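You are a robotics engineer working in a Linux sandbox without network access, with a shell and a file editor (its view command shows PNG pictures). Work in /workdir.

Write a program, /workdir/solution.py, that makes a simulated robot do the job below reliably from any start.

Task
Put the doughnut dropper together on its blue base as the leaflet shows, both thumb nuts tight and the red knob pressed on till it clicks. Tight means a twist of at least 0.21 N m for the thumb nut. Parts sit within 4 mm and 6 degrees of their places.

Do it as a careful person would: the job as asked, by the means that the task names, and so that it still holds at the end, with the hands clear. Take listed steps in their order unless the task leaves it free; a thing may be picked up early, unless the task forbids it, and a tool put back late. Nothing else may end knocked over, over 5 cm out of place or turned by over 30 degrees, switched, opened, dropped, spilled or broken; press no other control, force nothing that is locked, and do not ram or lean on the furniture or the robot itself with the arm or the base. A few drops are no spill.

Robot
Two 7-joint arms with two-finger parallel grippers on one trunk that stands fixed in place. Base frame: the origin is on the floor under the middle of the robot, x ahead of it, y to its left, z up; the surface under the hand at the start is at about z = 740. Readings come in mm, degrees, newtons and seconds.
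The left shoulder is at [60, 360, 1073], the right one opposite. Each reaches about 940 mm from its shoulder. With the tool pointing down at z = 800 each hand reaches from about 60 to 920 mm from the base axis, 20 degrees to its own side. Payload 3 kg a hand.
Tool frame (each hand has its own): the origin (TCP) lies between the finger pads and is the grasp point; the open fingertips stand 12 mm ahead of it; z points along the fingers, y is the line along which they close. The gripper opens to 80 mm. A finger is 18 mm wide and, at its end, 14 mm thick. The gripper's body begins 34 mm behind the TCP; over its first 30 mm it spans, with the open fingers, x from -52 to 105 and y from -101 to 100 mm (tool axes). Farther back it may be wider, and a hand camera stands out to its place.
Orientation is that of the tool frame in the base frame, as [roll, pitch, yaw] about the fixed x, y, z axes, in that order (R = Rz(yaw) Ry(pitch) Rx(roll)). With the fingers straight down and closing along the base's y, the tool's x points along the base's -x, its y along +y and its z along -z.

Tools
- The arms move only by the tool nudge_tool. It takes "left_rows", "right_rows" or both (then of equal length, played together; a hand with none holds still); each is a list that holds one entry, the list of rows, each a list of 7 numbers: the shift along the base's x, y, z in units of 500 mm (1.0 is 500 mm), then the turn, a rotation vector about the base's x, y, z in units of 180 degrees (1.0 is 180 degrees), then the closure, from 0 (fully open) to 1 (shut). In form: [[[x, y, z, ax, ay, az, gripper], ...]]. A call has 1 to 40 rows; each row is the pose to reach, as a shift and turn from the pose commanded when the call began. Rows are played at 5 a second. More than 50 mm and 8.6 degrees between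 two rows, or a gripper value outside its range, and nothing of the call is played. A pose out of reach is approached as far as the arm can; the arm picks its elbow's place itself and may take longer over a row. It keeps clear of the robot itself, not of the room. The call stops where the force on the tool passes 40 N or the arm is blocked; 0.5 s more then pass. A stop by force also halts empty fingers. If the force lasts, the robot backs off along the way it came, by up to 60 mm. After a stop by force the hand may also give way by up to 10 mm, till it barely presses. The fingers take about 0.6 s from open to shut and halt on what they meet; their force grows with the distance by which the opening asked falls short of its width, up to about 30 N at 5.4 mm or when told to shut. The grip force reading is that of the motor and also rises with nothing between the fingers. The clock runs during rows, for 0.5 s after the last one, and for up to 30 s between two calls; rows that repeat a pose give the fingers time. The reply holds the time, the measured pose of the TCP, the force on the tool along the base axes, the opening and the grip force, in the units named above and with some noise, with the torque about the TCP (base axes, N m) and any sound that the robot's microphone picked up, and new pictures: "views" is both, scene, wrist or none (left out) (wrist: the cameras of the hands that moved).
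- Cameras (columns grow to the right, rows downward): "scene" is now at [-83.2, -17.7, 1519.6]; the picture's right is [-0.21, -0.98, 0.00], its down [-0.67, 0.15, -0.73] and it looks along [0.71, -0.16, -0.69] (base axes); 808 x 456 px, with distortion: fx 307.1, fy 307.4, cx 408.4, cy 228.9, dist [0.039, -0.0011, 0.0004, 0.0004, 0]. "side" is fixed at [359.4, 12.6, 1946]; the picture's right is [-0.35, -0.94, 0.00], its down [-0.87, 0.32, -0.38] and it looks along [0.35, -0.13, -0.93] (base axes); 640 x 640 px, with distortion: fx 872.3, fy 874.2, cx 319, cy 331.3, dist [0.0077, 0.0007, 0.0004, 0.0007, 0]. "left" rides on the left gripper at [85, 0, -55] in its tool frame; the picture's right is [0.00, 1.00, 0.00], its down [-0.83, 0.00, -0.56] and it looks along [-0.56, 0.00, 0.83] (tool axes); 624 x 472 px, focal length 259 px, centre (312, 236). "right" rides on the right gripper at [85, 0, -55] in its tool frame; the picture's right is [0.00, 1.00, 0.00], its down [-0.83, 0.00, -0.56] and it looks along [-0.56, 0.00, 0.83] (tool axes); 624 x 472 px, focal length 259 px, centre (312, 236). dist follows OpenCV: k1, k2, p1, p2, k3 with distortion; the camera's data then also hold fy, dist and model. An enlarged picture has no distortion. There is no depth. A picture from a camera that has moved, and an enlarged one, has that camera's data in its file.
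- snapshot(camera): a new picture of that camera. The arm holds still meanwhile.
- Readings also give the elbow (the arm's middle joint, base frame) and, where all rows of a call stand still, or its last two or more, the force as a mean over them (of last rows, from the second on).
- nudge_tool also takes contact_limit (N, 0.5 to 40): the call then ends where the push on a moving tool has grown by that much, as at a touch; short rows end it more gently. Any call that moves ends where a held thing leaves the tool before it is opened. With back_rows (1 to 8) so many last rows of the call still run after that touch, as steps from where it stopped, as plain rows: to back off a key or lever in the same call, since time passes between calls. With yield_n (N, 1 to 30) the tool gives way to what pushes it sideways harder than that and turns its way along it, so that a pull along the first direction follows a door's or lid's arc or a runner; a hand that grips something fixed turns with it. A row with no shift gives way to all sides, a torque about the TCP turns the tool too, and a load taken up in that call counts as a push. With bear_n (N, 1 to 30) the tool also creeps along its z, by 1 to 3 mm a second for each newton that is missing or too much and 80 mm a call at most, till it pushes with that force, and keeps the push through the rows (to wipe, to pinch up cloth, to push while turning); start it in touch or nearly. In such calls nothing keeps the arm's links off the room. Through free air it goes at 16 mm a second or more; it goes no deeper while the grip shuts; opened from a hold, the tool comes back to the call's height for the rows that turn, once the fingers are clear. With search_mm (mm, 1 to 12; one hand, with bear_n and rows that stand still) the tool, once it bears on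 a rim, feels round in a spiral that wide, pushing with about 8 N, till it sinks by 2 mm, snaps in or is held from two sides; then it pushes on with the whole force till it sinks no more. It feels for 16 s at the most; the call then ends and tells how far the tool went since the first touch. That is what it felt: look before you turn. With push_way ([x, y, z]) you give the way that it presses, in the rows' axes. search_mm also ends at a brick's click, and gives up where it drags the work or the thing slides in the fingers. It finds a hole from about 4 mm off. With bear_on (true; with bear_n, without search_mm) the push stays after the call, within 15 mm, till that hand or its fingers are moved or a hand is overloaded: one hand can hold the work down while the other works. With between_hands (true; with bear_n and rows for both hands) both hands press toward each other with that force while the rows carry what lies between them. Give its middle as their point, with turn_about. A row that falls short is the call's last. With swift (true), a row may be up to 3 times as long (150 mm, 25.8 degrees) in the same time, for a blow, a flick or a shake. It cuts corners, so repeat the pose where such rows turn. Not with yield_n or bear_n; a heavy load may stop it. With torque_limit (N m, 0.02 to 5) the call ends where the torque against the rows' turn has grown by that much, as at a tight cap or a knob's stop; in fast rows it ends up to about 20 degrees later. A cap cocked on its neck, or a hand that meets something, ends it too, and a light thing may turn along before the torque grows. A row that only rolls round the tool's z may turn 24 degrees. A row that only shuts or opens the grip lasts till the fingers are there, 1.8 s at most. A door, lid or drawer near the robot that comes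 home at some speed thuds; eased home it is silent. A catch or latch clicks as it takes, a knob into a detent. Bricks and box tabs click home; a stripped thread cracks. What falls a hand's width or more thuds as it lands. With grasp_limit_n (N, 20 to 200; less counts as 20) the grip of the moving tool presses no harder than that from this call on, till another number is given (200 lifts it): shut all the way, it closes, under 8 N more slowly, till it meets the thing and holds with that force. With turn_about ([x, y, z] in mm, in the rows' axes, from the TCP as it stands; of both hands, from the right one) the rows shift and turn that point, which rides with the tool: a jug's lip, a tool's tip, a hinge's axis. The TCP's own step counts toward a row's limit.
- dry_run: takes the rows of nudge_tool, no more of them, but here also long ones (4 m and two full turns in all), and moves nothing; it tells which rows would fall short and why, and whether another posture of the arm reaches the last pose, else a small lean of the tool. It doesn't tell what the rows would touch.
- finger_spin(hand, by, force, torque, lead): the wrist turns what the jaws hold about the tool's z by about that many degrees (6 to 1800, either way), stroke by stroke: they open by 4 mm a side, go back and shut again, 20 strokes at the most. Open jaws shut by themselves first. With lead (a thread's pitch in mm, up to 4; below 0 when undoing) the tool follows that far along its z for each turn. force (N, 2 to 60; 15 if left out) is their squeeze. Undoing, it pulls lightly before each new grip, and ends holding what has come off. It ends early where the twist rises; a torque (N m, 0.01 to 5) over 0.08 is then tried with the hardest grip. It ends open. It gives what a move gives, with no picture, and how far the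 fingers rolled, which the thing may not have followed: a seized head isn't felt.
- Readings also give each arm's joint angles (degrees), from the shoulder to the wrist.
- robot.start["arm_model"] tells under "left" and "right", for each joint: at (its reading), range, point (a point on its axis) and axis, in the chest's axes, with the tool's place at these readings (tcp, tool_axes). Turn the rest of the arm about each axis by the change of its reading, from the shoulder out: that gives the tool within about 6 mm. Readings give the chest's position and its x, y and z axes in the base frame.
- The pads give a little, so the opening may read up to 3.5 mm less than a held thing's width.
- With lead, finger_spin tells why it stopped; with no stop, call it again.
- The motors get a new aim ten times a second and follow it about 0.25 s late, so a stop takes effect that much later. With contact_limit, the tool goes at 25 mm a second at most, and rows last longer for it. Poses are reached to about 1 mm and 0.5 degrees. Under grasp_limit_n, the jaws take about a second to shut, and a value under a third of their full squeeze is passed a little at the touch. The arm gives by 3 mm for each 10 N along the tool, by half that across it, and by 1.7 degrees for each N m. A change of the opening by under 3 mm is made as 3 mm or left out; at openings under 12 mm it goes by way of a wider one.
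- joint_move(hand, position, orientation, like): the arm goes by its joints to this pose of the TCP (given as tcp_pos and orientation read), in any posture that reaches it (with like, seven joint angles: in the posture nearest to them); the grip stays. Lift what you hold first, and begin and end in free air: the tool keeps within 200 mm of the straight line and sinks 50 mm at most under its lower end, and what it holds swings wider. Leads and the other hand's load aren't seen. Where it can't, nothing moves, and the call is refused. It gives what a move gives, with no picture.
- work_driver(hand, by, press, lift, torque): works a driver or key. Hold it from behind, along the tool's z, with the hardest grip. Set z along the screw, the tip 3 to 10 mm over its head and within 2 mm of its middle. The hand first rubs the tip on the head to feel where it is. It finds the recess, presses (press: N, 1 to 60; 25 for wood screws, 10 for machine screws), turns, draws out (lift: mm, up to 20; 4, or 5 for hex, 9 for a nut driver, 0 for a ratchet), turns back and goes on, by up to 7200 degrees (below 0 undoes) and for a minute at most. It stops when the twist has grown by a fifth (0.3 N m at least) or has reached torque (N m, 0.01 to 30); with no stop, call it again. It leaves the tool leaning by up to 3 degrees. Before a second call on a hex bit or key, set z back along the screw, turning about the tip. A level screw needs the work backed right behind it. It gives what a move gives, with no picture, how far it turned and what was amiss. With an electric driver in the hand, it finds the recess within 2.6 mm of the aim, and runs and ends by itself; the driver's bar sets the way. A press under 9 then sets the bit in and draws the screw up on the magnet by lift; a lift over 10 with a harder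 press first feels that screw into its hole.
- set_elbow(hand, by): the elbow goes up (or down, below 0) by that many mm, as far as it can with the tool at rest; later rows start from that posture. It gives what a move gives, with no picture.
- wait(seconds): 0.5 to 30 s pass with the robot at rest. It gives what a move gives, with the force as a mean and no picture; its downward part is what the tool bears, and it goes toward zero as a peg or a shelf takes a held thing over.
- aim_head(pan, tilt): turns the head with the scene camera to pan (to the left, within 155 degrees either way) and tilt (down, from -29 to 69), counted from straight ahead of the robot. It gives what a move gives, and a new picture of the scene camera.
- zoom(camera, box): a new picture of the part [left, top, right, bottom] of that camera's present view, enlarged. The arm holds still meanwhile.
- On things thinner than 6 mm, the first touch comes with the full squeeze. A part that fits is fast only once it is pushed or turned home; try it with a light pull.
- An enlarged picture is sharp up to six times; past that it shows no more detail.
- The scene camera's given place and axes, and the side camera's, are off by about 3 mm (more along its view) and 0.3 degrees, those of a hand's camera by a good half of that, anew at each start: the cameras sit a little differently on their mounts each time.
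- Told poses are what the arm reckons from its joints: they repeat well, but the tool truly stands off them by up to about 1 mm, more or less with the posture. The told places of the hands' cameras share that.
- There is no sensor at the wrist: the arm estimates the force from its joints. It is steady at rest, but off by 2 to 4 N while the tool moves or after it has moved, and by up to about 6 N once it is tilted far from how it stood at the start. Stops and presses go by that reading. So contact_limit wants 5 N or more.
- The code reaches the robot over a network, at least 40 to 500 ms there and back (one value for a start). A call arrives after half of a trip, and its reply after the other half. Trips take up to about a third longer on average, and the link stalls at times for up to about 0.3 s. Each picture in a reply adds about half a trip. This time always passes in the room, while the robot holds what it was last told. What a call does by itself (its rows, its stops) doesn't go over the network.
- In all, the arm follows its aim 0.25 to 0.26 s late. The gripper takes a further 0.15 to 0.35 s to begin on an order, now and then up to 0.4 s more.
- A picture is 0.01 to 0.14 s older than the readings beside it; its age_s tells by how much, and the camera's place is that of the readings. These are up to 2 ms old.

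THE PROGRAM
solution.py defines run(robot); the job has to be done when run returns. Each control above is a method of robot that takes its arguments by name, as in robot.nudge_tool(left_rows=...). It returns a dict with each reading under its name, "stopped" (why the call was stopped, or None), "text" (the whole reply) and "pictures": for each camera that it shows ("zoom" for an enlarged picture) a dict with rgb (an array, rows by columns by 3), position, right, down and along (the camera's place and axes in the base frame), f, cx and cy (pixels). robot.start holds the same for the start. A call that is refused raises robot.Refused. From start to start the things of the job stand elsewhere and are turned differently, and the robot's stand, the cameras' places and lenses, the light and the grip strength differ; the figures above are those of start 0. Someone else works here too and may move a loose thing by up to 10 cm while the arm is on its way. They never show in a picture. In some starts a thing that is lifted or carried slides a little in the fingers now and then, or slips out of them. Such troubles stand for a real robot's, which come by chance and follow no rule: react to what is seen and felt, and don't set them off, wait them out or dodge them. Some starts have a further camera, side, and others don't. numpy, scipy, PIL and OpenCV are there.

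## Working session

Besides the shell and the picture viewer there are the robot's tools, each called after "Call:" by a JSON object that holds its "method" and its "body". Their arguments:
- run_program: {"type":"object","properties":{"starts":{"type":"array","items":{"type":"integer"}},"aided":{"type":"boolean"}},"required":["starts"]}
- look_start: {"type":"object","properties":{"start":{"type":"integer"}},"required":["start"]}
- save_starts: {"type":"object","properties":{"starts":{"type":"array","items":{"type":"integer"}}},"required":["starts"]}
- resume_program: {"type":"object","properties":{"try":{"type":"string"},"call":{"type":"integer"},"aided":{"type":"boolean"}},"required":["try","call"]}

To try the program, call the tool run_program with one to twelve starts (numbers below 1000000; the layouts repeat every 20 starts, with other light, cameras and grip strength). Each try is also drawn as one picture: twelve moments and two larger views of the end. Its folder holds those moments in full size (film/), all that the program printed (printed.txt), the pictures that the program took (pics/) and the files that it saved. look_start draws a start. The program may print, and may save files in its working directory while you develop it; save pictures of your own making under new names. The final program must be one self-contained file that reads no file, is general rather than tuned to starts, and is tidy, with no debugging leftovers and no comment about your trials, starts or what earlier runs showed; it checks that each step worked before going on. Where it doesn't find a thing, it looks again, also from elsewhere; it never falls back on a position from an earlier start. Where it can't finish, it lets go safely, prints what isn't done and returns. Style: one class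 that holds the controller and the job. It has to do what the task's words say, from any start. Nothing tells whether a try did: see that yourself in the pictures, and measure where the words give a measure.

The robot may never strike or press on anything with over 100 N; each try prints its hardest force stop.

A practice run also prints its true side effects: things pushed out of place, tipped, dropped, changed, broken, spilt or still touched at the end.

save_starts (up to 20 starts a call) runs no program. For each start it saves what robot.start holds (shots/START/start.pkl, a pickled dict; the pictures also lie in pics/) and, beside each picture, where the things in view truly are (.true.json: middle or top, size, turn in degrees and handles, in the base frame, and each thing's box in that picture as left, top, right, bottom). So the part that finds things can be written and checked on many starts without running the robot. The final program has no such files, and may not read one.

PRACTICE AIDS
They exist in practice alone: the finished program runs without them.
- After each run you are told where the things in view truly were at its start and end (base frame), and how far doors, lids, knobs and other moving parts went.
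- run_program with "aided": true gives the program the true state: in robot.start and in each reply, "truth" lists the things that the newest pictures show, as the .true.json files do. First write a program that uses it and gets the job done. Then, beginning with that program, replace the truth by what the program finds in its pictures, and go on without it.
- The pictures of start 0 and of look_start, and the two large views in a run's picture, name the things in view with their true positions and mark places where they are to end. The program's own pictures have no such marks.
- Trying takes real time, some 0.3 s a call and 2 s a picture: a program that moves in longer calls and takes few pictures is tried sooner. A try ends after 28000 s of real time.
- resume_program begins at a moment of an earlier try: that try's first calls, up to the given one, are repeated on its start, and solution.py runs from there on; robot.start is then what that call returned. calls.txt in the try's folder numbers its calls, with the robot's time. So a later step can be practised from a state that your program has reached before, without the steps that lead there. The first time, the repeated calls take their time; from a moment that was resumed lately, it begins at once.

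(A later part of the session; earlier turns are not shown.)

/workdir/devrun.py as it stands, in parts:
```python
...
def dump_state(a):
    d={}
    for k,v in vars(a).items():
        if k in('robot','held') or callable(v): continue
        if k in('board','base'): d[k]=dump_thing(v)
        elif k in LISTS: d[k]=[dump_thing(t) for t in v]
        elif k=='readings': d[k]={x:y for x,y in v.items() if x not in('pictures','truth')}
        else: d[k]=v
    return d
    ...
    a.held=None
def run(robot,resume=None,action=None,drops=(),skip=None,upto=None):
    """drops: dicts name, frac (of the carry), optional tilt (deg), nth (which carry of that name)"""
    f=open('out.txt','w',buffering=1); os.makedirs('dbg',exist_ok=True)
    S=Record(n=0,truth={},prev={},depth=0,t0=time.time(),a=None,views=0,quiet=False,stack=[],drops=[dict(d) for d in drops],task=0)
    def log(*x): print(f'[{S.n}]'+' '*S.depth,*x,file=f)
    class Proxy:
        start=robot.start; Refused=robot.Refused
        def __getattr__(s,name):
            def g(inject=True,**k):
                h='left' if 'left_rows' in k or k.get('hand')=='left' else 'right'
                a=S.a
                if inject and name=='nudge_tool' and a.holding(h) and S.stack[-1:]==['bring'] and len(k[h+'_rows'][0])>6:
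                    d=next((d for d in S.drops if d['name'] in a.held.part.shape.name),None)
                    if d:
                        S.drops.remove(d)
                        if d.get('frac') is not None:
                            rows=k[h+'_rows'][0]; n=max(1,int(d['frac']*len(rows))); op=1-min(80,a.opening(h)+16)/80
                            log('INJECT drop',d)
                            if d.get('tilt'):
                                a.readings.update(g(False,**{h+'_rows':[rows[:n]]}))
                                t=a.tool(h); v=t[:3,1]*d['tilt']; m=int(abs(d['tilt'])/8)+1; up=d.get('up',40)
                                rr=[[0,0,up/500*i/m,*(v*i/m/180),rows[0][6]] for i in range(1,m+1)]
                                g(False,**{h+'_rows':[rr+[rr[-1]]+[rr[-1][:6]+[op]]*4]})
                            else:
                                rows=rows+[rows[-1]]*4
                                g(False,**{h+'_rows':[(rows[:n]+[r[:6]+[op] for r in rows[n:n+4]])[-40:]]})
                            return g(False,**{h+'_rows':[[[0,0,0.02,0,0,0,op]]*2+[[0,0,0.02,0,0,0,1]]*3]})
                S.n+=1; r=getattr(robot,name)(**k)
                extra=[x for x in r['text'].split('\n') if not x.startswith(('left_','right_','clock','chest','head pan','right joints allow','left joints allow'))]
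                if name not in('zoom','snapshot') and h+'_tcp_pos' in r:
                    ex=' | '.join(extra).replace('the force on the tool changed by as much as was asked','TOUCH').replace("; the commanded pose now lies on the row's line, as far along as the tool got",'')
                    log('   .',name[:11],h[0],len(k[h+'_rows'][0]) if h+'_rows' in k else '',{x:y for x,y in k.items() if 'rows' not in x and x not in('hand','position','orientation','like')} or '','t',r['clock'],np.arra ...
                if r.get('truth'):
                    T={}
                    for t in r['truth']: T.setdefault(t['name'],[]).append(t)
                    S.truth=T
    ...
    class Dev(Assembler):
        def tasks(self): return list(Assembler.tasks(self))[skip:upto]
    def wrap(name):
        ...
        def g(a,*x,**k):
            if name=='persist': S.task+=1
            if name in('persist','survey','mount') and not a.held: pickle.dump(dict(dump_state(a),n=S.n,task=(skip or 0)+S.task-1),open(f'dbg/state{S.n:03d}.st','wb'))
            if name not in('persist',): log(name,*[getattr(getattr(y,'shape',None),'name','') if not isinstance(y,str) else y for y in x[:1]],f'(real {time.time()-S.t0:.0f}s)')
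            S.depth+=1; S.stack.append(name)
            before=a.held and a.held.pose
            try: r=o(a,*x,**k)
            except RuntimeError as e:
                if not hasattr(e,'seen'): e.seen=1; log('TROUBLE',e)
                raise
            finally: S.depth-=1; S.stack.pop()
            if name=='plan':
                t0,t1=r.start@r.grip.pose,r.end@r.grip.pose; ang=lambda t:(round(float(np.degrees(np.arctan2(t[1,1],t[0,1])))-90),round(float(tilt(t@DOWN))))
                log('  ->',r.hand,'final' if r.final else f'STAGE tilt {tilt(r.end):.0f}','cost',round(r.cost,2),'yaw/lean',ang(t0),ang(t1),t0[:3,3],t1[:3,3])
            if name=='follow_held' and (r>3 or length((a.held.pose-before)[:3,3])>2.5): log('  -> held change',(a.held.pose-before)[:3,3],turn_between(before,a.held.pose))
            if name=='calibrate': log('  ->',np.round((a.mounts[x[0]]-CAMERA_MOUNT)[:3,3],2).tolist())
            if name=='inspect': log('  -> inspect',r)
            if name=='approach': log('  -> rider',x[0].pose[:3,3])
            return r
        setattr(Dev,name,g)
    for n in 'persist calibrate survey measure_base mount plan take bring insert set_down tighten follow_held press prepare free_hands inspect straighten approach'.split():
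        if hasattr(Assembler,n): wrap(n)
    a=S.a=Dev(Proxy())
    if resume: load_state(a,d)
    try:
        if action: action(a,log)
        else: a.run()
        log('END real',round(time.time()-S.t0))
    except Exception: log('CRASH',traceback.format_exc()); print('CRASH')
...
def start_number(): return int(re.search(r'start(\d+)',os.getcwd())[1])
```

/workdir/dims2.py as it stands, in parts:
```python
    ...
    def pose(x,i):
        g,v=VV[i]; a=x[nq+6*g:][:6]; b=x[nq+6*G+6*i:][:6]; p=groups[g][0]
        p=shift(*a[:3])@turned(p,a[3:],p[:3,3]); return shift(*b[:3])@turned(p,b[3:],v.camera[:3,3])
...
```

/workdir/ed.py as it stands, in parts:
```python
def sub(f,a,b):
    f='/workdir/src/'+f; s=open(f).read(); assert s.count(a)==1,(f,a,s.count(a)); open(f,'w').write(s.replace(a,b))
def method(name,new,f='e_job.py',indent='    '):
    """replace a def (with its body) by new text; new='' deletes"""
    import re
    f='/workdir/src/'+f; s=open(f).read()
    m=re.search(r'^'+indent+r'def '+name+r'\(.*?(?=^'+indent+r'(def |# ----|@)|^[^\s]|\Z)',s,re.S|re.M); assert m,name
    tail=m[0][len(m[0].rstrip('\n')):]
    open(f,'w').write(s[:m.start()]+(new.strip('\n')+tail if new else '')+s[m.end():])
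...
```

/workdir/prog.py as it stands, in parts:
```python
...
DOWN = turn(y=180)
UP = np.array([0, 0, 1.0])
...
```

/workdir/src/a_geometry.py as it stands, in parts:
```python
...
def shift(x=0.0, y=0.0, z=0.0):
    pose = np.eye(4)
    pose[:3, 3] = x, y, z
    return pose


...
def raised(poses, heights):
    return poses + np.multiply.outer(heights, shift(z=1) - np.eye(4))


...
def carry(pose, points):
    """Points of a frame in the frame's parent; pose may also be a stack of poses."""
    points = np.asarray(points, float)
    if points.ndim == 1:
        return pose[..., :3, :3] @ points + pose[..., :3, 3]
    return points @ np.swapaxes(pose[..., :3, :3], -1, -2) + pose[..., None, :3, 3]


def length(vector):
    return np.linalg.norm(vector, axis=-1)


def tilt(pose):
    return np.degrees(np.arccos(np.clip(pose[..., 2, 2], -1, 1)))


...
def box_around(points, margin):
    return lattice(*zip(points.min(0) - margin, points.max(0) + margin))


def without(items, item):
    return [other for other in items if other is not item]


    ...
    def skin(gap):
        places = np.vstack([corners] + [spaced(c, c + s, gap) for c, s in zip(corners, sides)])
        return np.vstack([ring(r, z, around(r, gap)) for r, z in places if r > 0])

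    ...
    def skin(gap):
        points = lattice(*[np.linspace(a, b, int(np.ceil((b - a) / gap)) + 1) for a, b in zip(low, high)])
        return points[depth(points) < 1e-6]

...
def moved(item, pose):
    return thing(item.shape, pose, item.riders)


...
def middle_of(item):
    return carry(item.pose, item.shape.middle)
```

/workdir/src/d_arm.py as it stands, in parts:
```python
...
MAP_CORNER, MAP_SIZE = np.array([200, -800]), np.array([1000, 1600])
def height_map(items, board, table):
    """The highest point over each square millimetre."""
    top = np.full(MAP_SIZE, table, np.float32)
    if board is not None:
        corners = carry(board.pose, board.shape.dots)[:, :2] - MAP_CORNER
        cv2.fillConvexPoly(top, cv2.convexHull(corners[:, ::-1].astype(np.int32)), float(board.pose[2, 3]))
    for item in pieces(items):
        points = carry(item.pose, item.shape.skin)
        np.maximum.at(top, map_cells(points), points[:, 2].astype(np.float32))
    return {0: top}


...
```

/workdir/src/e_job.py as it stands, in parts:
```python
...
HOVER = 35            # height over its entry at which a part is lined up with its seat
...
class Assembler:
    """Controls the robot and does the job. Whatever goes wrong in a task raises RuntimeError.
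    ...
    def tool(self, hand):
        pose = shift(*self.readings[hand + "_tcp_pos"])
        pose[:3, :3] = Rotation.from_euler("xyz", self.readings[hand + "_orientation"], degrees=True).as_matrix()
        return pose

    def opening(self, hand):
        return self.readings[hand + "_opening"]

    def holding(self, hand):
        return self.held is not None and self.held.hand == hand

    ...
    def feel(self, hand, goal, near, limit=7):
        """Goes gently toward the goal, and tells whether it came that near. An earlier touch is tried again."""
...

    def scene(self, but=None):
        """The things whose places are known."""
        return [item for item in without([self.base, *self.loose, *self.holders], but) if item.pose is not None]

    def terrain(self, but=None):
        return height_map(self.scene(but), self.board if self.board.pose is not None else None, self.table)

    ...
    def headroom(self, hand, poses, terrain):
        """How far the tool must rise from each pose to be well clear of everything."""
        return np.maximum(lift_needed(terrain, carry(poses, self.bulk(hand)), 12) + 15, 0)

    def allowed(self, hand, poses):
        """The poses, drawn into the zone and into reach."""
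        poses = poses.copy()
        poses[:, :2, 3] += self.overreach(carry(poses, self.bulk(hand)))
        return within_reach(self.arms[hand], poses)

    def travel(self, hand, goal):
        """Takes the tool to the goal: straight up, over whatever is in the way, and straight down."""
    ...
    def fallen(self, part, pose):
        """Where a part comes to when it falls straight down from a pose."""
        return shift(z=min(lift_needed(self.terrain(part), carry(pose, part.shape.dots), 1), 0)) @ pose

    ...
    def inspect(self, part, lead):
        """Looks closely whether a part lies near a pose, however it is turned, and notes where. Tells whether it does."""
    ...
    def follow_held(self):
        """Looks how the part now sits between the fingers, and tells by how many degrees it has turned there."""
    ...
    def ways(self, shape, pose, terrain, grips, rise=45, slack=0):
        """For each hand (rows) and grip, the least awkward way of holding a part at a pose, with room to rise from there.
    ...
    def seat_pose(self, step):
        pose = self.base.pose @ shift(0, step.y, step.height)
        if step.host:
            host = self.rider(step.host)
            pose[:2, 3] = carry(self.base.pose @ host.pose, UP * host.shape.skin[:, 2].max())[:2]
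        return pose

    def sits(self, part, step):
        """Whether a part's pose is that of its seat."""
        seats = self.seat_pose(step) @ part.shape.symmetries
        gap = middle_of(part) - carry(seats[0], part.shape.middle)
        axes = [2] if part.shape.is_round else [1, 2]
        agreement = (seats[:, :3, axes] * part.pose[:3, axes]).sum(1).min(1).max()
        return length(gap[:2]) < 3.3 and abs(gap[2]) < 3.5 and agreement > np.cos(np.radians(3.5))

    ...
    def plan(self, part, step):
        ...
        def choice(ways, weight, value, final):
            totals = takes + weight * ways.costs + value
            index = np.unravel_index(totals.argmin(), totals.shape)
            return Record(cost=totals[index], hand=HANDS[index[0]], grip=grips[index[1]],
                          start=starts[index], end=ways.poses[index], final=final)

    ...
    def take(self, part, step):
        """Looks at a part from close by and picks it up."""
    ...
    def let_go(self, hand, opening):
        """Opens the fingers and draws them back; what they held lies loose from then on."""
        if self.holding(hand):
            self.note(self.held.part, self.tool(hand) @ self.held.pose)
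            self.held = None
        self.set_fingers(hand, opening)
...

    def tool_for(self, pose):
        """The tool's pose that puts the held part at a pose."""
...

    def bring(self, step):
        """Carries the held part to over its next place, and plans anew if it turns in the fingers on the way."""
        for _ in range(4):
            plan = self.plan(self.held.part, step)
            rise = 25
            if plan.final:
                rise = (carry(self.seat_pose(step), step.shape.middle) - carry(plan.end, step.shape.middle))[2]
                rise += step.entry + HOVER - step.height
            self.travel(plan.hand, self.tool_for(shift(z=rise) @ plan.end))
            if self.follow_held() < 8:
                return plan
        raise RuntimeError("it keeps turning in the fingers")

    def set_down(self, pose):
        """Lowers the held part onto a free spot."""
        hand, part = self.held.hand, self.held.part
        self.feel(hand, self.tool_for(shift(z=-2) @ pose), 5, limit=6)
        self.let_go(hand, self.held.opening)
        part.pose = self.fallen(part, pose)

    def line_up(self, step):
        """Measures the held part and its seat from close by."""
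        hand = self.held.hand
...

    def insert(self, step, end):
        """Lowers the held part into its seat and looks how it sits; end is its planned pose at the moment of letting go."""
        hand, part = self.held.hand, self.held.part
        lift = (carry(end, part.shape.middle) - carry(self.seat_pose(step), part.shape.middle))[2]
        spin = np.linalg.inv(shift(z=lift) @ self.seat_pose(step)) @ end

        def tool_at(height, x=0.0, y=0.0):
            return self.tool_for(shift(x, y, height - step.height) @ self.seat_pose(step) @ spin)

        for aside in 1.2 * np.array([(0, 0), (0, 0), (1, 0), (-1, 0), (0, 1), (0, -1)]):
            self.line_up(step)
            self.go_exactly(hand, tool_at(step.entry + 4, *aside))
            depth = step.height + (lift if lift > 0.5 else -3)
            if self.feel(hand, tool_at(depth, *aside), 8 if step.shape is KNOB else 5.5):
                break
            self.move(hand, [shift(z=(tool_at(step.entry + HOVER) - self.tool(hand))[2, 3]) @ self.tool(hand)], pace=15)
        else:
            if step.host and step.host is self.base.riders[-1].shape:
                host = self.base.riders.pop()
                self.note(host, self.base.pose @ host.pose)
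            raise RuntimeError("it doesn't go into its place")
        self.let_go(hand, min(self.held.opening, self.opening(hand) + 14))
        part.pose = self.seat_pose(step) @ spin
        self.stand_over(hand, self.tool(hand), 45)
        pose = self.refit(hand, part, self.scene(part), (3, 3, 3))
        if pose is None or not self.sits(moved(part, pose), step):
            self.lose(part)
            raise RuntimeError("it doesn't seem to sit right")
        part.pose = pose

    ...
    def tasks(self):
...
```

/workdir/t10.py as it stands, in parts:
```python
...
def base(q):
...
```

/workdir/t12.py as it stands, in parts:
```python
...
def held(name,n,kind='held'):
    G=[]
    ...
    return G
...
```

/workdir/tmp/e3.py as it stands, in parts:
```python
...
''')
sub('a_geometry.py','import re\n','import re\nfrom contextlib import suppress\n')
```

View /workdir/tmp/b.png

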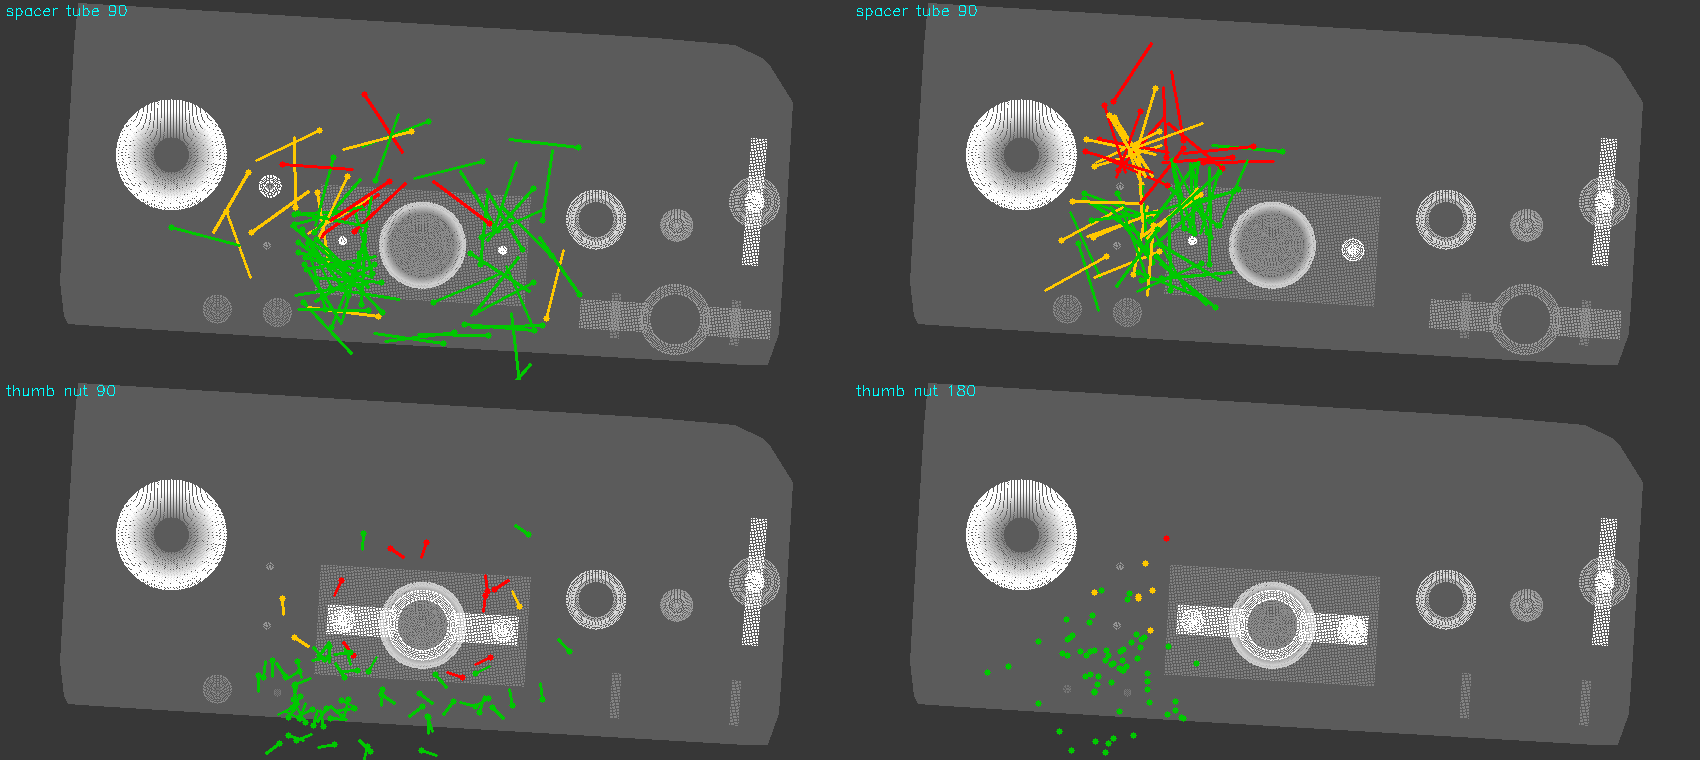

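```bash
cd /workdir && python3 - <<'EOF'
from ed import *
sub('d_arm.py','corners = carry(board.pose, board.shape.dots)[:, :2] - MAP_CORNER','corners = carry(board.pose, box_around(board.shape.skin, 0))[:, :2] - MAP_CORNER')
sub('a_geometry.py','''def without(items, item):
    return [other for other in items if other is not item]''','''def without(items, *unwanted):
    return [item for item in items if not any(item is other for other in unwanted)]''')
sub('e_job.py','''    def scene(self, but=None):
        """The things whose places are known."""
        return [item for item in without([self.base, *self.loose, *self.holders], but) if item.pose is not None]

    def terrain(self, but=None):
        return height_map(self.scene(but),''','''    def scene(self, *but):
        """The things whose places are known."""
        return [item for item in without([self.base, *self.loose, *self.holders], *but) if item.pose is not None]

    def terrain(self, *but):
        return height_map(self.scene(*but),''')
method('bring','''
    def bring(self, step):
        """Carries the held part to over its next place, and plans anew if it turns in the fingers on the way.

        To a seat it goes low over the free ground before the base, not high over the other parts."""
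        for _ in range(4):
            plan = self.plan(self.held.part, step)
            hand, goal = plan.hand, self.tool_for(shift(z=25) @ plan.end)
            if plan.final:
                goal = self.tool_for(raised(plan.end, step.entry + HOVER - step.height - plan.lift))
            if plan.final and length((goal - self.tool(hand))[:2, 3]) > 100:
                before = shift(*-self.base.pose[:3, 0] * (85 + step.shape.skin[:, 0].max()) - 300 * UP) @ goal
                self.travel(hand, self.allowed(hand, raised(before, self.headroom(hand, before, self.terrain()) + 20)[None])[0])
            self.travel(hand, goal)
            if self.follow_held() < 8:
                return plan
        raise RuntimeError("it keeps turning in the fingers")
''')
sub('e_job.py','start=starts[index], end=ways.poses[index], final=final)','start=starts[index], end=ways.poses[index], lift=ways.lifts[index], final=final)')
method('set_down','''
    def set_down(self, pose):
        """Lowers the held part onto a free spot, and looks how it has come to rest."""
        hand, part = self.held.hand, self.held.part
        self.feel(hand, self.tool_for(shift(z=-2) @ pose), 5, limit=6)
        self.let_go(hand, self.held.opening)
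        if not self.inspect(part, self.fallen(part, pose)):
            raise RuntimeError("it didn't stay where it was put")
''')
sub('e_job.py','''    def insert(self, step, end):
        """Lowers the held part into its seat and looks how it sits; end is its planned pose at the moment of letting go."""
        hand, part = self.held.hand, self.held.part
        lift = (carry(end, part.shape.middle) - carry(self.seat_pose(step), part.shape.middle))[2]
        spin = np.linalg.inv(shift(z=lift) @ self.seat_pose(step)) @ end
''','''    def insert(self, step, plan):
        """Lowers the held part into its seat and looks how it sits."""
        hand, part = self.held.hand, self.held.part
        spin = np.linalg.inv(raised(self.seat_pose(step), plan.lift)) @ plan.end
''')
sub('e_job.py','depth = step.height + (lift if lift > 0.5 else -3)','depth = step.height + (plan.lift or -3)')
method('mount','''
    def can_grip(self, part, *removed):
        return self.ways(part.shape, part.pose, self.terrain(part, *removed), part.shape.grips).costs.min() < np.inf

    def make_way(self, part):
        """Moves away a loose part that keeps the hands from this one."""
        others = sorted(without(self.loose, part), key=lambda other: length(middle_of(other) - middle_of(part)) - other.shape.radius)
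        for count, other in enumerate(others[:4], 1):
            if self.can_grip(part, *others[:count]):
                self.take(other, None)
                self.set_down(self.bring(None).end)
                self.routes.clear()
                return
        raise RuntimeError("no hand can get at it")

    def mount(self, step):
        """Brings a part to its seat, by way of other places if need be, and makes it a rider of the base."""
        self.routes.clear()
        parts = sorted((part for part in self.loose if part.shape is step.shape),
                       key=lambda part: length(middle_of(part) - self.seat_pose(step)[:3, 3]))
        if not parts:
            raise RuntimeError("it hasn't been found")
        for _ in range(8):
            part = next((part for part in parts if self.sits(part, step) or self.can_grip(part)), None)
            if part is None:
                self.make_way(parts[0])
            elif self.sits(part, step):
                self.loose = without(self.loose, part)
                self.base.riders.append(moved(part, np.linalg.inv(self.base.pose) @ part.pose))
                return
            else:
                self.take(part, step)
                plan = self.bring(step)
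                if plan.final:
                    self.insert(step, plan)
                else:
                    self.set_down(plan.end)
        raise RuntimeError("it can't be brought to its place")
''')
s=open('devrun.py').read()
a=s.index("                if inject and name=='nudge_tool'"); b=s.index("                S.n+=1; r=getattr")
s=s[:a]+'''                if not a.held: S.path=0
                if inject and name=='nudge_tool' and a.holding(h) and ('bring' in S.stack or 'take' in S.stack) and 'mount' in S.stack:
                    rows=k[h+'_rows'][0]; cum=S.path+np.cumsum(length(np.diff(np.r_[[[0,0,0]],np.array(rows)[:,:3]*500],axis=0))); S.path=cum[-1]
                    d=next((d for d in S.drops if d['step']==len(a.base.riders)),None)
                    if d and cum[-1]>d['at']:
                        S.drops.remove(d); n=int(np.argmax(cum>d['at'])); op=1-min(80,a.opening(h)+16)/80
                        log('INJECT drop',d)
                        if d.get('tilt'):
                            a.readings.update(g(False,**{h+'_rows':[rows[:n+1]]}))
                            t=a.tool(h); v=t[:3,1]*d['tilt']; m=int(abs(d['tilt'])/8)+1; up=d.get('up',40)
                            rr=[[0,0,up/500*i/m,*(v*i/m/180),rows[0][6]] for i in range(1,m+1)]
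                            g(False,**{h+'_rows':[rr+[rr[-1]]+[rr[-1][:6]+[op]]*4]})
                        else:
                            rows=rows[:n+3]; rows=rows+[rows[-1]]*5
                            g(False,**{h+'_rows':[(rows[:n]+[r[:6]+[op] for r in rows[n:n+5]])[:40]]})
                        return g(False,**{h+'_rows':[[[0,0,0.02,0,0,0,op],[0,0,0.04,0,0,0,op]]+[[0,0,0.05,0,0,0,1]]*4]})
'''+s[b:]
s=s.replace("drops=[dict(d) for d in drops],task=0)","drops=[dict(d) for d in drops],task=0,path=0)")
s=s.replace('"""drops: dicts name, frac (of the carry), optional tilt (deg), nth (which carry of that name)"""','"""drops: dicts step (index), at (mm of carrying), optional tilt (deg), up"""')
s=s.replace("def run(robot,resume=None,action=None,drops=(),skip=None,upto=None):","def run(robot,resume=None,action=None,drops=(),skip=None,upto=None,omit=()):")
s=s.replace("return list(Assembler.tasks(self))[skip:upto]","return [(n,(lambda:None) if any(o in n for o in omit) else t) for n,t in list(Assembler.tasks(self))[skip:upto]]")
s=s.replace("if k in('robot','held') or callable(v): continue","if k in('robot','held','routes') or callable(v): continue")
s=s.replace("'cost',round(r.cost,2),","'cost',round(r.cost,2),'w',getattr(r.grip,'width',''),'lift',round(r.lift),")
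s=s.replace("inspect straighten approach'","inspect straighten approach make_way shove'")
s=s.replace("ang=lambda t:(round(float(np.degrees(np.arctan2(t[1,1],t[0,1])))-90),round(float(tilt(t@DOWN))))","ang=lambda t:(round(float(np.degrees(np.arctan2(t[1,1],t[0,1])))-90),round(float(tilt(t@DOWN)*np.sign(t[2,0]+1e-3))))")
open('devrun.py','w').write(s)
EOF
bash build.sh; cat > solution.py <<'EOF'
import sys; sys.path.insert(0,'/workdir')
import numpy as np, devrun
TOTAL=[480,400,330,440,400,270,380,520,600,620]
def run(robot):
    n=devrun.start_number(); rng=np.random.default_rng(n)
    steps=sorted(rng.choice(10,3,replace=False))
    devrun.run(robot,drops=[dict(step=int(k),at=int(rng.uniform(25,TOTAL[k]))) for k in steps],omit=['tighten'] if n%4 else [],upto=None if n%4==0 else [2,3,4,5,6,8,10,11,12,13][steps[-1]])
EOF
python3 -c "
import numpy as np
TOTAL=[480,400,330,440,400,270,380,520,600,620]
for n in range(100,112):
    rng=np.random.default_rng(n); steps=sorted(rng.choice(10,3,replace=False)); print(n,[(int(k),int(rng.uniform(25,TOTAL[k]))) for k in steps])
"; (while true; do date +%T; ps -eo pcpu,rss,cmd --sort=-pcpu | head -4 | cut -c1-100; free -m | sed -n 2p; sleep 120; done > tmp/mon.txt 2>&1 &)
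```

```text
100 [(1, 41), (6, 370), (7, 320)]
101 [(2, 205), (6, 129), (8, 555)]
102 [(1, 136), (3, 309), (5, 138)]
103 [(0, 416), (2, 286), (4, 63)]
104 [(3, 77), (5, 116), (7, 398)]
105 [(2, 179), (5, 122), (9, 147)]
106 [(4, 199), (8, 579), (9, 107)]
107 [(0, 359), (5, 145), (9, 70)]
108 [(0, 184), (7, 143), (9, 70)]
109 [(3, 162), (4, 249), (8, 136)]
110 [(4, 213), (6, 110), (8, 528)]
111 [(1, 271), (3, 343), (7, 79)]
```

Call:
{"method": "run_program", "body": {"starts": [100,101,102,103,104,105,106,107], "aided": true}}

```text
start 100: the program ran to its end; ended at 1985 s after 533 calls; force stops 0; side effects: none; picture: runs/025_start100/film.png
truly, at the start (base frame, mm): dropper base middle [746.0, -129.0, 807.0], turned -89.0 degrees; drip pan middle [693.0, 160.0, 764.0], turned -89.0 degrees; bridge plate middle [691.0, -385.0, 770.0], turned -89.0 degrees; forming sleeve middle [783.0, -299.0, 774.0], turned -89.0 degrees; batter hopper middle [818.0, 126.0, 795.0], turned -89.0 degrees; dropper plunger middle [810.0, -454.0, 839.0], turned 1.0 degrees; spacer tube middle [734.0, 25.0, 787.0], turned -89.0 degrees; spacer tube middle [794.0, 26.0, 787.0], turned -89.0 degrees; plunger knob middle [784.0, -379.0, 766.0], turned -179.0 degrees; thumb nut middle [669.0, 70.0, 760.0], turned -179.0 degrees; thumb nut middle [670.0, 10.0, 760.0], turned -179.0 degrees
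truly, at the end (base frame, mm): dropper base middle [746.0, -129.0, 807.0], turned -89.0 degrees; drip pan middle [746.0, -130.0, 779.0], turned -151.0 degrees; bridge plate middle [746.0, -129.0, 841.0], turned -89.0 degrees; forming sleeve middle [746.0, -129.0, 834.0], turned 74.0 degrees; batter hopper middle [746.0, -130.0, 887.0], turned 65.0 degrees; dropper plunger middle [746.0, -130.0, 898.0], turned 90.0 degrees; spacer tube middle [746.0, -209.0, 802.0], turned -104.0 degrees; spacer tube middle [745.0, -50.0, 802.0], turned -149.0 degrees; plunger knob middle [746.0, -130.0, 989.0], turned -164.0 degrees; thumb nut middle [744.0, -49.0, 853.0], turned 157.0 degrees; thumb nut middle [747.0, -209.0, 853.0], turned -171.0 degrees
truly, parts that move: pedal bin lid turns from 0 (shut) to 94 (open) degrees: -0 at the start, -0 to -0 on the way, -0 at the end
Trouble in the task to fit the spacer tube: it slipped out of the fingers.
Trouble in the task to fit the forming sleeve: it slipped out of the fingers.
Trouble in the task to fit the batter hopper: it slipped out of the fingers.
Trouble in the task to fit the plunger: it slipped out of the fingers.
The dropper is put together.

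start 101: the program ran to its end; ended at 773 s after 307 calls; force stops 0; side effects: none; picture: runs/025_start101/film.png
truly, at the start (base frame, mm): dropper base middle [762.0, -128.0, 807.0], turned -89.0 degrees; drip pan middle [709.0, 162.0, 764.0], turned -89.0 degrees; bridge plate middle [706.0, -383.0, 770.0], turned -89.0 degrees; forming sleeve middle [798.0, -297.0, 774.0], turned -89.0 degrees; batter hopper middle [834.0, 128.0, 795.0], turned -89.0 degrees; dropper plunger middle [825.0, -452.0, 839.0], turned 1.0 degrees; spacer tube middle [750.0, 27.0, 787.0], turned -89.0 degrees; spacer tube middle [810.0, 28.0, 787.0], turned -89.0 degrees; plunger knob middle [799.0, -377.0, 766.0], turned -179.0 degrees; thumb nut middle [685.0, 72.0, 760.0], turned -179.0 degrees; thumb nut middle [685.0, 12.0, 760.0], turned -179.0 degrees; doughnut dropper board middle [822.0, -127.0, 762.0], turned -89.0 degrees
truly, at the end (base frame, mm): dropper base middle [761.0, -128.0, 807.0], turned -89.0 degrees; drip pan middle [761.0, -128.0, 779.0], turned -124.0 degrees; bridge plate middle [761.0, -128.0, 841.0], turned -89.0 degrees; forming sleeve middle [761.0, -127.0, 834.0], turned -5.0 degrees; batter hopper middle [761.0, -127.0, 887.0], turned -61.0 degrees; dropper plunger middle [761.0, -128.0, 898.0], turned 90.0 degrees; spacer tube middle [761.0, -207.0, 802.0], turned -129.0 degrees; spacer tube middle [760.0, -48.0, 802.0], turned -136.0 degrees; plunger knob middle [799.0, -377.0, 766.0], turned -179.0 degrees; thumb nut middle [761.0, -48.0, 860.0], turned -179.0 degrees; thumb nut middle [762.0, -208.0, 860.0], turned -149.0 degrees; doughnut dropper board middle [822.0, -127.0, 762.0], turned -89.0 degrees; leaflet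 middle [1114.0, -169.0, 873.0], turned -92.0 degrees
Trouble in the task to fit the forming sleeve: it slipped out of the fingers.
Trouble in the task to fit the plunger: it slipped out of the fingers.
The dropper is put together.

start 102: the program ran to its end; ended at 475 s after 173 calls; force stops 0; side effects: none; picture: runs/025_start102/film.png
truly, at the start (base frame, mm): dropper base middle [745.0, -222.0, 807.0], turned -92.0 degrees; drip pan middle [708.0, 70.0, 764.0], turned -92.0 degrees; bridge plate middle [677.0, -474.0, 770.0], turned -92.0 degrees; forming sleeve middle [773.0, -393.0, 774.0], turned -92.0 degrees; batter hopper middle [831.0, 30.0, 795.0], turned -92.0 degrees; dropper plunger middle [792.0, -549.0, 839.0], turned -2.0 degrees; spacer tube middle [742.0, -66.0, 787.0], turned -92.0 degrees; spacer tube middle [802.0, -69.0, 787.0], turned -92.0 degrees; plunger knob middle [770.0, -473.0, 766.0], turned 178.0 degrees; thumb nut middle [679.0, -19.0, 760.0], turned 178.0 degrees; thumb nut middle [676.0, -79.0, 760.0], turned 178.0 degrees
truly, at the end (base frame, mm): dropper base middle [745.0, -222.0, 807.0], turned -92.0 degrees; drip pan middle [745.0, -222.0, 779.0], turned -94.0 degrees; bridge plate middle [624.0, -223.0, 751.0], turned -91.0 degrees; forming sleeve middle [773.0, -393.0, 774.0], turned -92.0 degrees; batter hopper middle [831.0, 30.0, 795.0], turned -92.0 degrees; dropper plunger middle [792.0, -549.0, 839.0], turned -2.0 degrees; spacer tube middle [742.0, -301.0, 802.0], turned -70.0 degrees; spacer tube middle [749.0, -142.0, 802.0], turned -84.0 degrees; plunger knob middle [770.0, -473.0, 766.0], turned 178.0 degrees; thumb nut middle [679.0, -19.0, 760.0], turned 178.0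 degrees; thumb nut middle [676.0, -79.0, 760.0], turned 178.0 degrees
truly, parts that move: pedal bin lid turns from 0 (shut) to 94 (open) degrees: -0 at the start, -0 to -0 on the way, -0 at the end
Trouble in the task to fit the spacer tube: it slipped out of the fingers.
Trouble in the task to fit the bridge plate: it slipped out of the fingers.
Trouble in the task to fit the bridge plate: no hand can get at it.
Trouble in the task to fit the bridge plate: no hand can get at it.
Trouble in the task to fit the bridge plate: no hand can get at it.
Trouble in the task to fit the bridge plate: no hand can get at it.
Trouble in the task to fit the bridge plate: no hand can get at it.
Trouble in the task to fit the bridge plate: no hand can get at it.
Trouble in the task to fit the bridge plate: no hand can get at it.
Not done: fit the bridge plate, fit the thumb nut, tighten the thumb nut, fit the thumb nut

start 103: the program ran to its end; ended at 1215 s after 384 calls; force stops 0; side effects: none; picture: runs/025_start103/film.png
truly, at the start (base frame, mm): dropper base middle [772.0, -133.0, 807.0], turned -89.0 degrees; drip pan middle [717.0, 157.0, 764.0], turned -89.0 degrees; bridge plate middle [719.0, -389.0, 770.0], turned -89.0 degrees; forming sleeve middle [810.0, -302.0, 774.0], turned -89.0 degrees; batter hopper middle [843.0, 124.0, 795.0], turned -89.0 degrees; dropper plunger middle [838.0, -456.0, 839.0], turned 1.0 degrees; spacer tube middle [760.0, 22.0, 787.0], turned -89.0 degrees; spacer tube middle [820.0, 23.0, 787.0], turned -89.0 degrees; plunger knob middle [812.0, -382.0, 766.0], turned -179.0 degrees; thumb nut middle [694.0, 66.0, 760.0], turned -179.0 degrees; thumb nut middle [695.0, 6.0, 760.0], turned -179.0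 degrees
truly, at the end (base frame, mm): dropper base middle [772.0, -133.0, 807.0], turned -89.0 degrees; drip pan middle [771.0, -133.0, 779.0], turned -85.0 degrees; bridge plate middle [772.0, -133.0, 841.0], turned -89.0 degrees; forming sleeve middle [810.0, -302.0, 774.0], turned -89.0 degrees; batter hopper middle [843.0, 124.0, 795.0], turned -89.0 degrees; dropper plunger middle [838.0, -456.0, 839.0], turned 1.0 degrees; spacer tube middle [773.0, -213.0, 802.0], turned 95.0 degrees; spacer tube middle [771.0, -53.0, 802.0], turned -58.0 degrees; plunger knob middle [812.0, -382.0, 766.0], turned -179.0 degrees; thumb nut middle [772.0, -213.0, 860.0], turned 166.0 degrees; thumb nut middle [613.0, 182.0, 748.0], turned -136.0 degrees; doughnut dropper board middle [832.0, -131.0, 762.0], turned -89.0 degrees; leaflet middle [1110.0, -128.0, 873.0], turned -90.0 degrees
Trouble in the task to fit the drip pan: it slipped out of the fingers.
Trouble in the task to fit the spacer tube: it slipped out of the fingers.
Trouble in the task to fit the thumb nut: it slipped out of the fingers.
Trouble in the task to fit the thumb nut: it doesn't seem to sit right.
Trouble in the task to fit the thumb nut: it slipped out of the fingers.
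The dropper is put together.

start 104: the program ran to its end; ended at 1381 s after 443 calls; force stops 0; side effects: none; picture: runs/025_start104/film.png
truly, at the start (base frame, mm): dropper base middle [762.0, -126.0, 807.0], turned -88.0 degrees; drip pan middle [704.0, 163.0, 764.0], turned -88.0 degrees; bridge plate middle [711.0, -382.0, 770.0], turned -88.0 degrees; forming sleeve middle [801.0, -295.0, 774.0], turned -88.0 degrees; batter hopper middle [830.0, 131.0, 795.0], turned -88.0 degrees; dropper plunger middle [831.0, -449.0, 839.0], turned 2.0 degrees; spacer tube middle [747.0, 29.0, 787.0], turned -88.0 degrees; spacer tube middle [807.0, 31.0, 787.0], turned -88.0 degrees; plunger knob middle [803.0, -375.0, 766.0], turned -178.0 degrees; thumb nut middle [681.0, 72.0, 760.0], turned -178.0 degrees; thumb nut middle [683.0, 12.0, 760.0], turned -178.0 degrees
truly, at the end (base frame, mm): dropper base middle [761.0, -126.0, 807.0], turned -89.0 degrees; drip pan middle [761.0, -125.0, 779.0], turned -116.0 degrees; bridge plate middle [761.0, -127.0, 841.0], turned 92.0 degrees; forming sleeve middle [762.0, -127.0, 834.0], turned -43.0 degrees; batter hopper middle [762.0, -128.0, 887.0], turned -61.0 degrees; dropper plunger middle [761.0, -128.0, 898.0], turned 91.0 degrees; spacer tube middle [763.0, -206.0, 802.0], turned -118.0 degrees; spacer tube middle [759.0, -46.0, 802.0], turned -72.0 degrees; plunger knob middle [761.0, -128.0, 989.0], turned -161.0 degrees; thumb nut middle [759.0, -46.0, 853.0], turned -169.0 degrees; thumb nut middle [763.0, -206.0, 853.0], turned -169.0 degrees
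truly, parts that move: pedal bin lid turns from 0 (shut) to 94 (open) degrees: -0 at the start, -0 to -0 on the way, -0 at the end
Trouble in the task to fit the bridge plate: it slipped out of the fingers.
Trouble in the task to fit the thumb nut: it slipped out of the fingers.
Trouble in the task to fit the batter hopper: it slipped out of the fingers.
The dropper is put together.

start 105: the program ran to its end; ended at 1276 s after 454 calls; force stops 0; side effects: none; picture: runs/025_start105/film.png
truly, at the start (base frame, mm): dropper base middle [776.0, -119.0, 807.0], turned -90.0 degrees; drip pan middle [728.0, 171.0, 764.0], turned -90.0 degrees; bridge plate middle [717.0, -374.0, 770.0], turned -90.0 degrees; forming sleeve middle [811.0, -289.0, 774.0], turned -90.0 degrees; batter hopper middle [852.0, 135.0, 795.0], turned -90.0 degrees; dropper plunger middle [835.0, -445.0, 839.0], turned 0.0 degrees; spacer tube middle [767.0, 36.0, 787.0], turned -90.0 degrees; spacer tube middle [827.0, 35.0, 787.0], turned -90.0 degrees; plunger knob middle [810.0, -369.0, 766.0], turned 180.0 degrees; thumb nut middle [702.0, 81.0, 760.0], turned 180.0 degrees; thumb nut middle [702.0, 21.0, 760.0], turned 180.0 degrees; doughnut dropper board middle [836.0, -120.0, 762.0], turned -90.0 degrees
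truly, at the end (base frame, mm): dropper base middle [776.0, -119.0, 807.0], turned -90.0 degrees; drip pan middle [777.0, -119.0, 779.0], turned -135.0 degrees; bridge plate middle [777.0, -119.0, 841.0], turned -90.0 degrees; forming sleeve middle [777.0, -120.0, 834.0], turned -48.0 degrees; batter hopper middle [777.0, -120.0, 887.0], turned -136.0 degrees; dropper plunger middle [777.0, -120.0, 898.0], turned 90.0 degrees; spacer tube middle [776.0, -199.0, 802.0], turned -127.0 degrees; spacer tube middle [776.0, -39.0, 802.0], turned -112.0 degrees; plunger knob middle [777.0, -120.0, 990.0], turned 111.0 degrees; thumb nut middle [777.0, -39.0, 860.0], turned -160.0 degrees; thumb nut middle [776.0, -199.0, 860.0], turned 114.0 degrees; doughnut dropper board middle [836.0, -120.0, 762.0], turned -90.0 degrees; leaflet middle [1110.0, -128.0, 873.0], turned -90.0 degrees
Trouble in the task to fit the spacer tube: it slipped out of the fingers.
Trouble in the task to fit the spacer tube: it slipped out of the fingers.
Trouble in the task to fit the thumb nut: it slipped out of the fingers.
Trouble in the task to fit the plunger: it slipped out of the fingers.
Trouble in the task to fit the knob: it slipped out of the fingers.
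The dropper is put together.

start 106: the program ran to its end; ended at 1756 s after 556 calls; force stops 0; side effects: none; picture: runs/025_start106/film.png
truly, at the start (base frame, mm): dropper base middle [757.0, -121.0, 807.0], turned -90.0 degrees; drip pan middle [704.0, 169.0, 764.0], turned -90.0 degrees; bridge plate middle [701.0, -376.0, 770.0], turned -90.0 degrees; forming sleeve middle [793.0, -291.0, 774.0], turned -90.0 degrees; batter hopper middle [830.0, 135.0, 795.0], turned -90.0 degrees; dropper plunger middle [819.0, -445.0, 839.0], turned 0.0 degrees; spacer tube middle [745.0, 34.0, 787.0], turned -90.0 degrees; spacer tube middle [805.0, 34.0, 787.0], turned -90.0 degrees; plunger knob middle [794.0, -371.0, 766.0], turned -180.0 degrees; thumb nut middle [680.0, 78.0, 760.0], turned -180.0 degrees; thumb nut middle [681.0, 18.0, 760.0], turned -180.0 degrees
truly, at the end (base frame, mm): dropper base middle [757.0, -121.0, 807.0], turned -90.0 degrees; drip pan middle [756.0, -121.0, 779.0], turned -119.0 degrees; bridge plate middle [757.0, -121.0, 841.0], turned -90.0 degrees; forming sleeve middle [758.0, -121.0, 834.0], turned -45.0 degrees; batter hopper middle [758.0, -121.0, 887.0], turned -60.0 degrees; dropper plunger middle [759.0, -121.0, 898.0], turned 91.0 degrees; spacer tube middle [757.0, -201.0, 802.0], turned -121.0 degrees; spacer tube middle [756.0, -41.0, 802.0], turned -150.0 degrees; plunger knob middle [760.0, -120.0, 990.0], turned -116.0 degrees; thumb nut middle [756.0, -41.0, 860.0], turned -179.0 degrees; thumb nut middle [757.0, -201.0, 860.0], turned 129.0 degrees; doughnut dropper board middle [817.0, -120.0, 762.0], turned -90.0 degrees; leaflet middle [1093.0, -173.0, 873.0], turned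 -90.0 degrees
Trouble in the task to fit the thumb nut: it slipped out of the fingers.
Trouble in the task to fit the plunger: it slipped out of the fingers.
Trouble in the task to fit the knob: it slipped out of the fingers.
The dropper is put together.

start 107: the program ran to its end; ended at 975 s after 358 calls; force stops 0; side effects: none; picture: runs/025_start107/film.png
truly, at the start (base frame, mm): dropper base middle [775.0, -129.0, 807.0], turned -90.0 degrees; drip pan middle [723.0, 161.0, 764.0], turned -90.0 degrees; bridge plate middle [718.0, -384.0, 770.0], turned -90.0 degrees; forming sleeve middle [811.0, -298.0, 774.0], turned -90.0 degrees; batter hopper middle [848.0, 127.0, 795.0], turned -90.0 degrees; dropper plunger middle [837.0, -453.0, 839.0], turned 0.0 degrees; spacer tube middle [764.0, 26.0, 787.0], turned -90.0 degrees; spacer tube middle [824.0, 27.0, 787.0], turned -90.0 degrees; plunger knob middle [811.0, -378.0, 766.0], turned -180.0 degrees; thumb nut middle [698.0, 71.0, 760.0], turned -180.0 degrees; thumb nut middle [699.0, 11.0, 760.0], turned -180.0 degrees; doughnut dropper board middle [835.0, -128.0, 762.0], turned -90.0 degrees
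truly, at the end (base frame, mm): dropper base middle [775.0, -129.0, 807.0], turned -90.0 degrees; drip pan middle [775.0, -129.0, 779.0], turned 14.0 degrees; bridge plate middle [775.0, -129.0, 841.0], turned -90.0 degrees; forming sleeve middle [775.0, -129.0, 834.0], turned -44.0 degrees; batter hopper middle [775.0, -129.0, 887.0], turned -74.0 degrees; dropper plunger middle [776.0, -128.0, 898.0], turned 91.0 degrees; spacer tube middle [775.0, -209.0, 802.0], turned -120.0 degrees; spacer tube middle [774.0, -49.0, 802.0], turned -149.0 degrees; plunger knob middle [777.0, -128.0, 990.0], turned 140.0 degrees; thumb nut middle [774.0, -49.0, 860.0], turned -134.0 degrees; thumb nut middle [775.0, -209.0, 860.0], turned -149.0 degrees; doughnut dropper board middle [835.0, -128.0, 762.0], turned -90.0 degrees; leaflet middle [1110.0, -128.0, 873.0], turned -90.0 degrees
Trouble in the task to fit the drip pan: it slipped out of the fingers.
Trouble in the task to fit the thumb nut: it slipped out of the fingers.
Trouble in the task to fit the knob: it slipped out of the fingers.
The dropper is put together.
```

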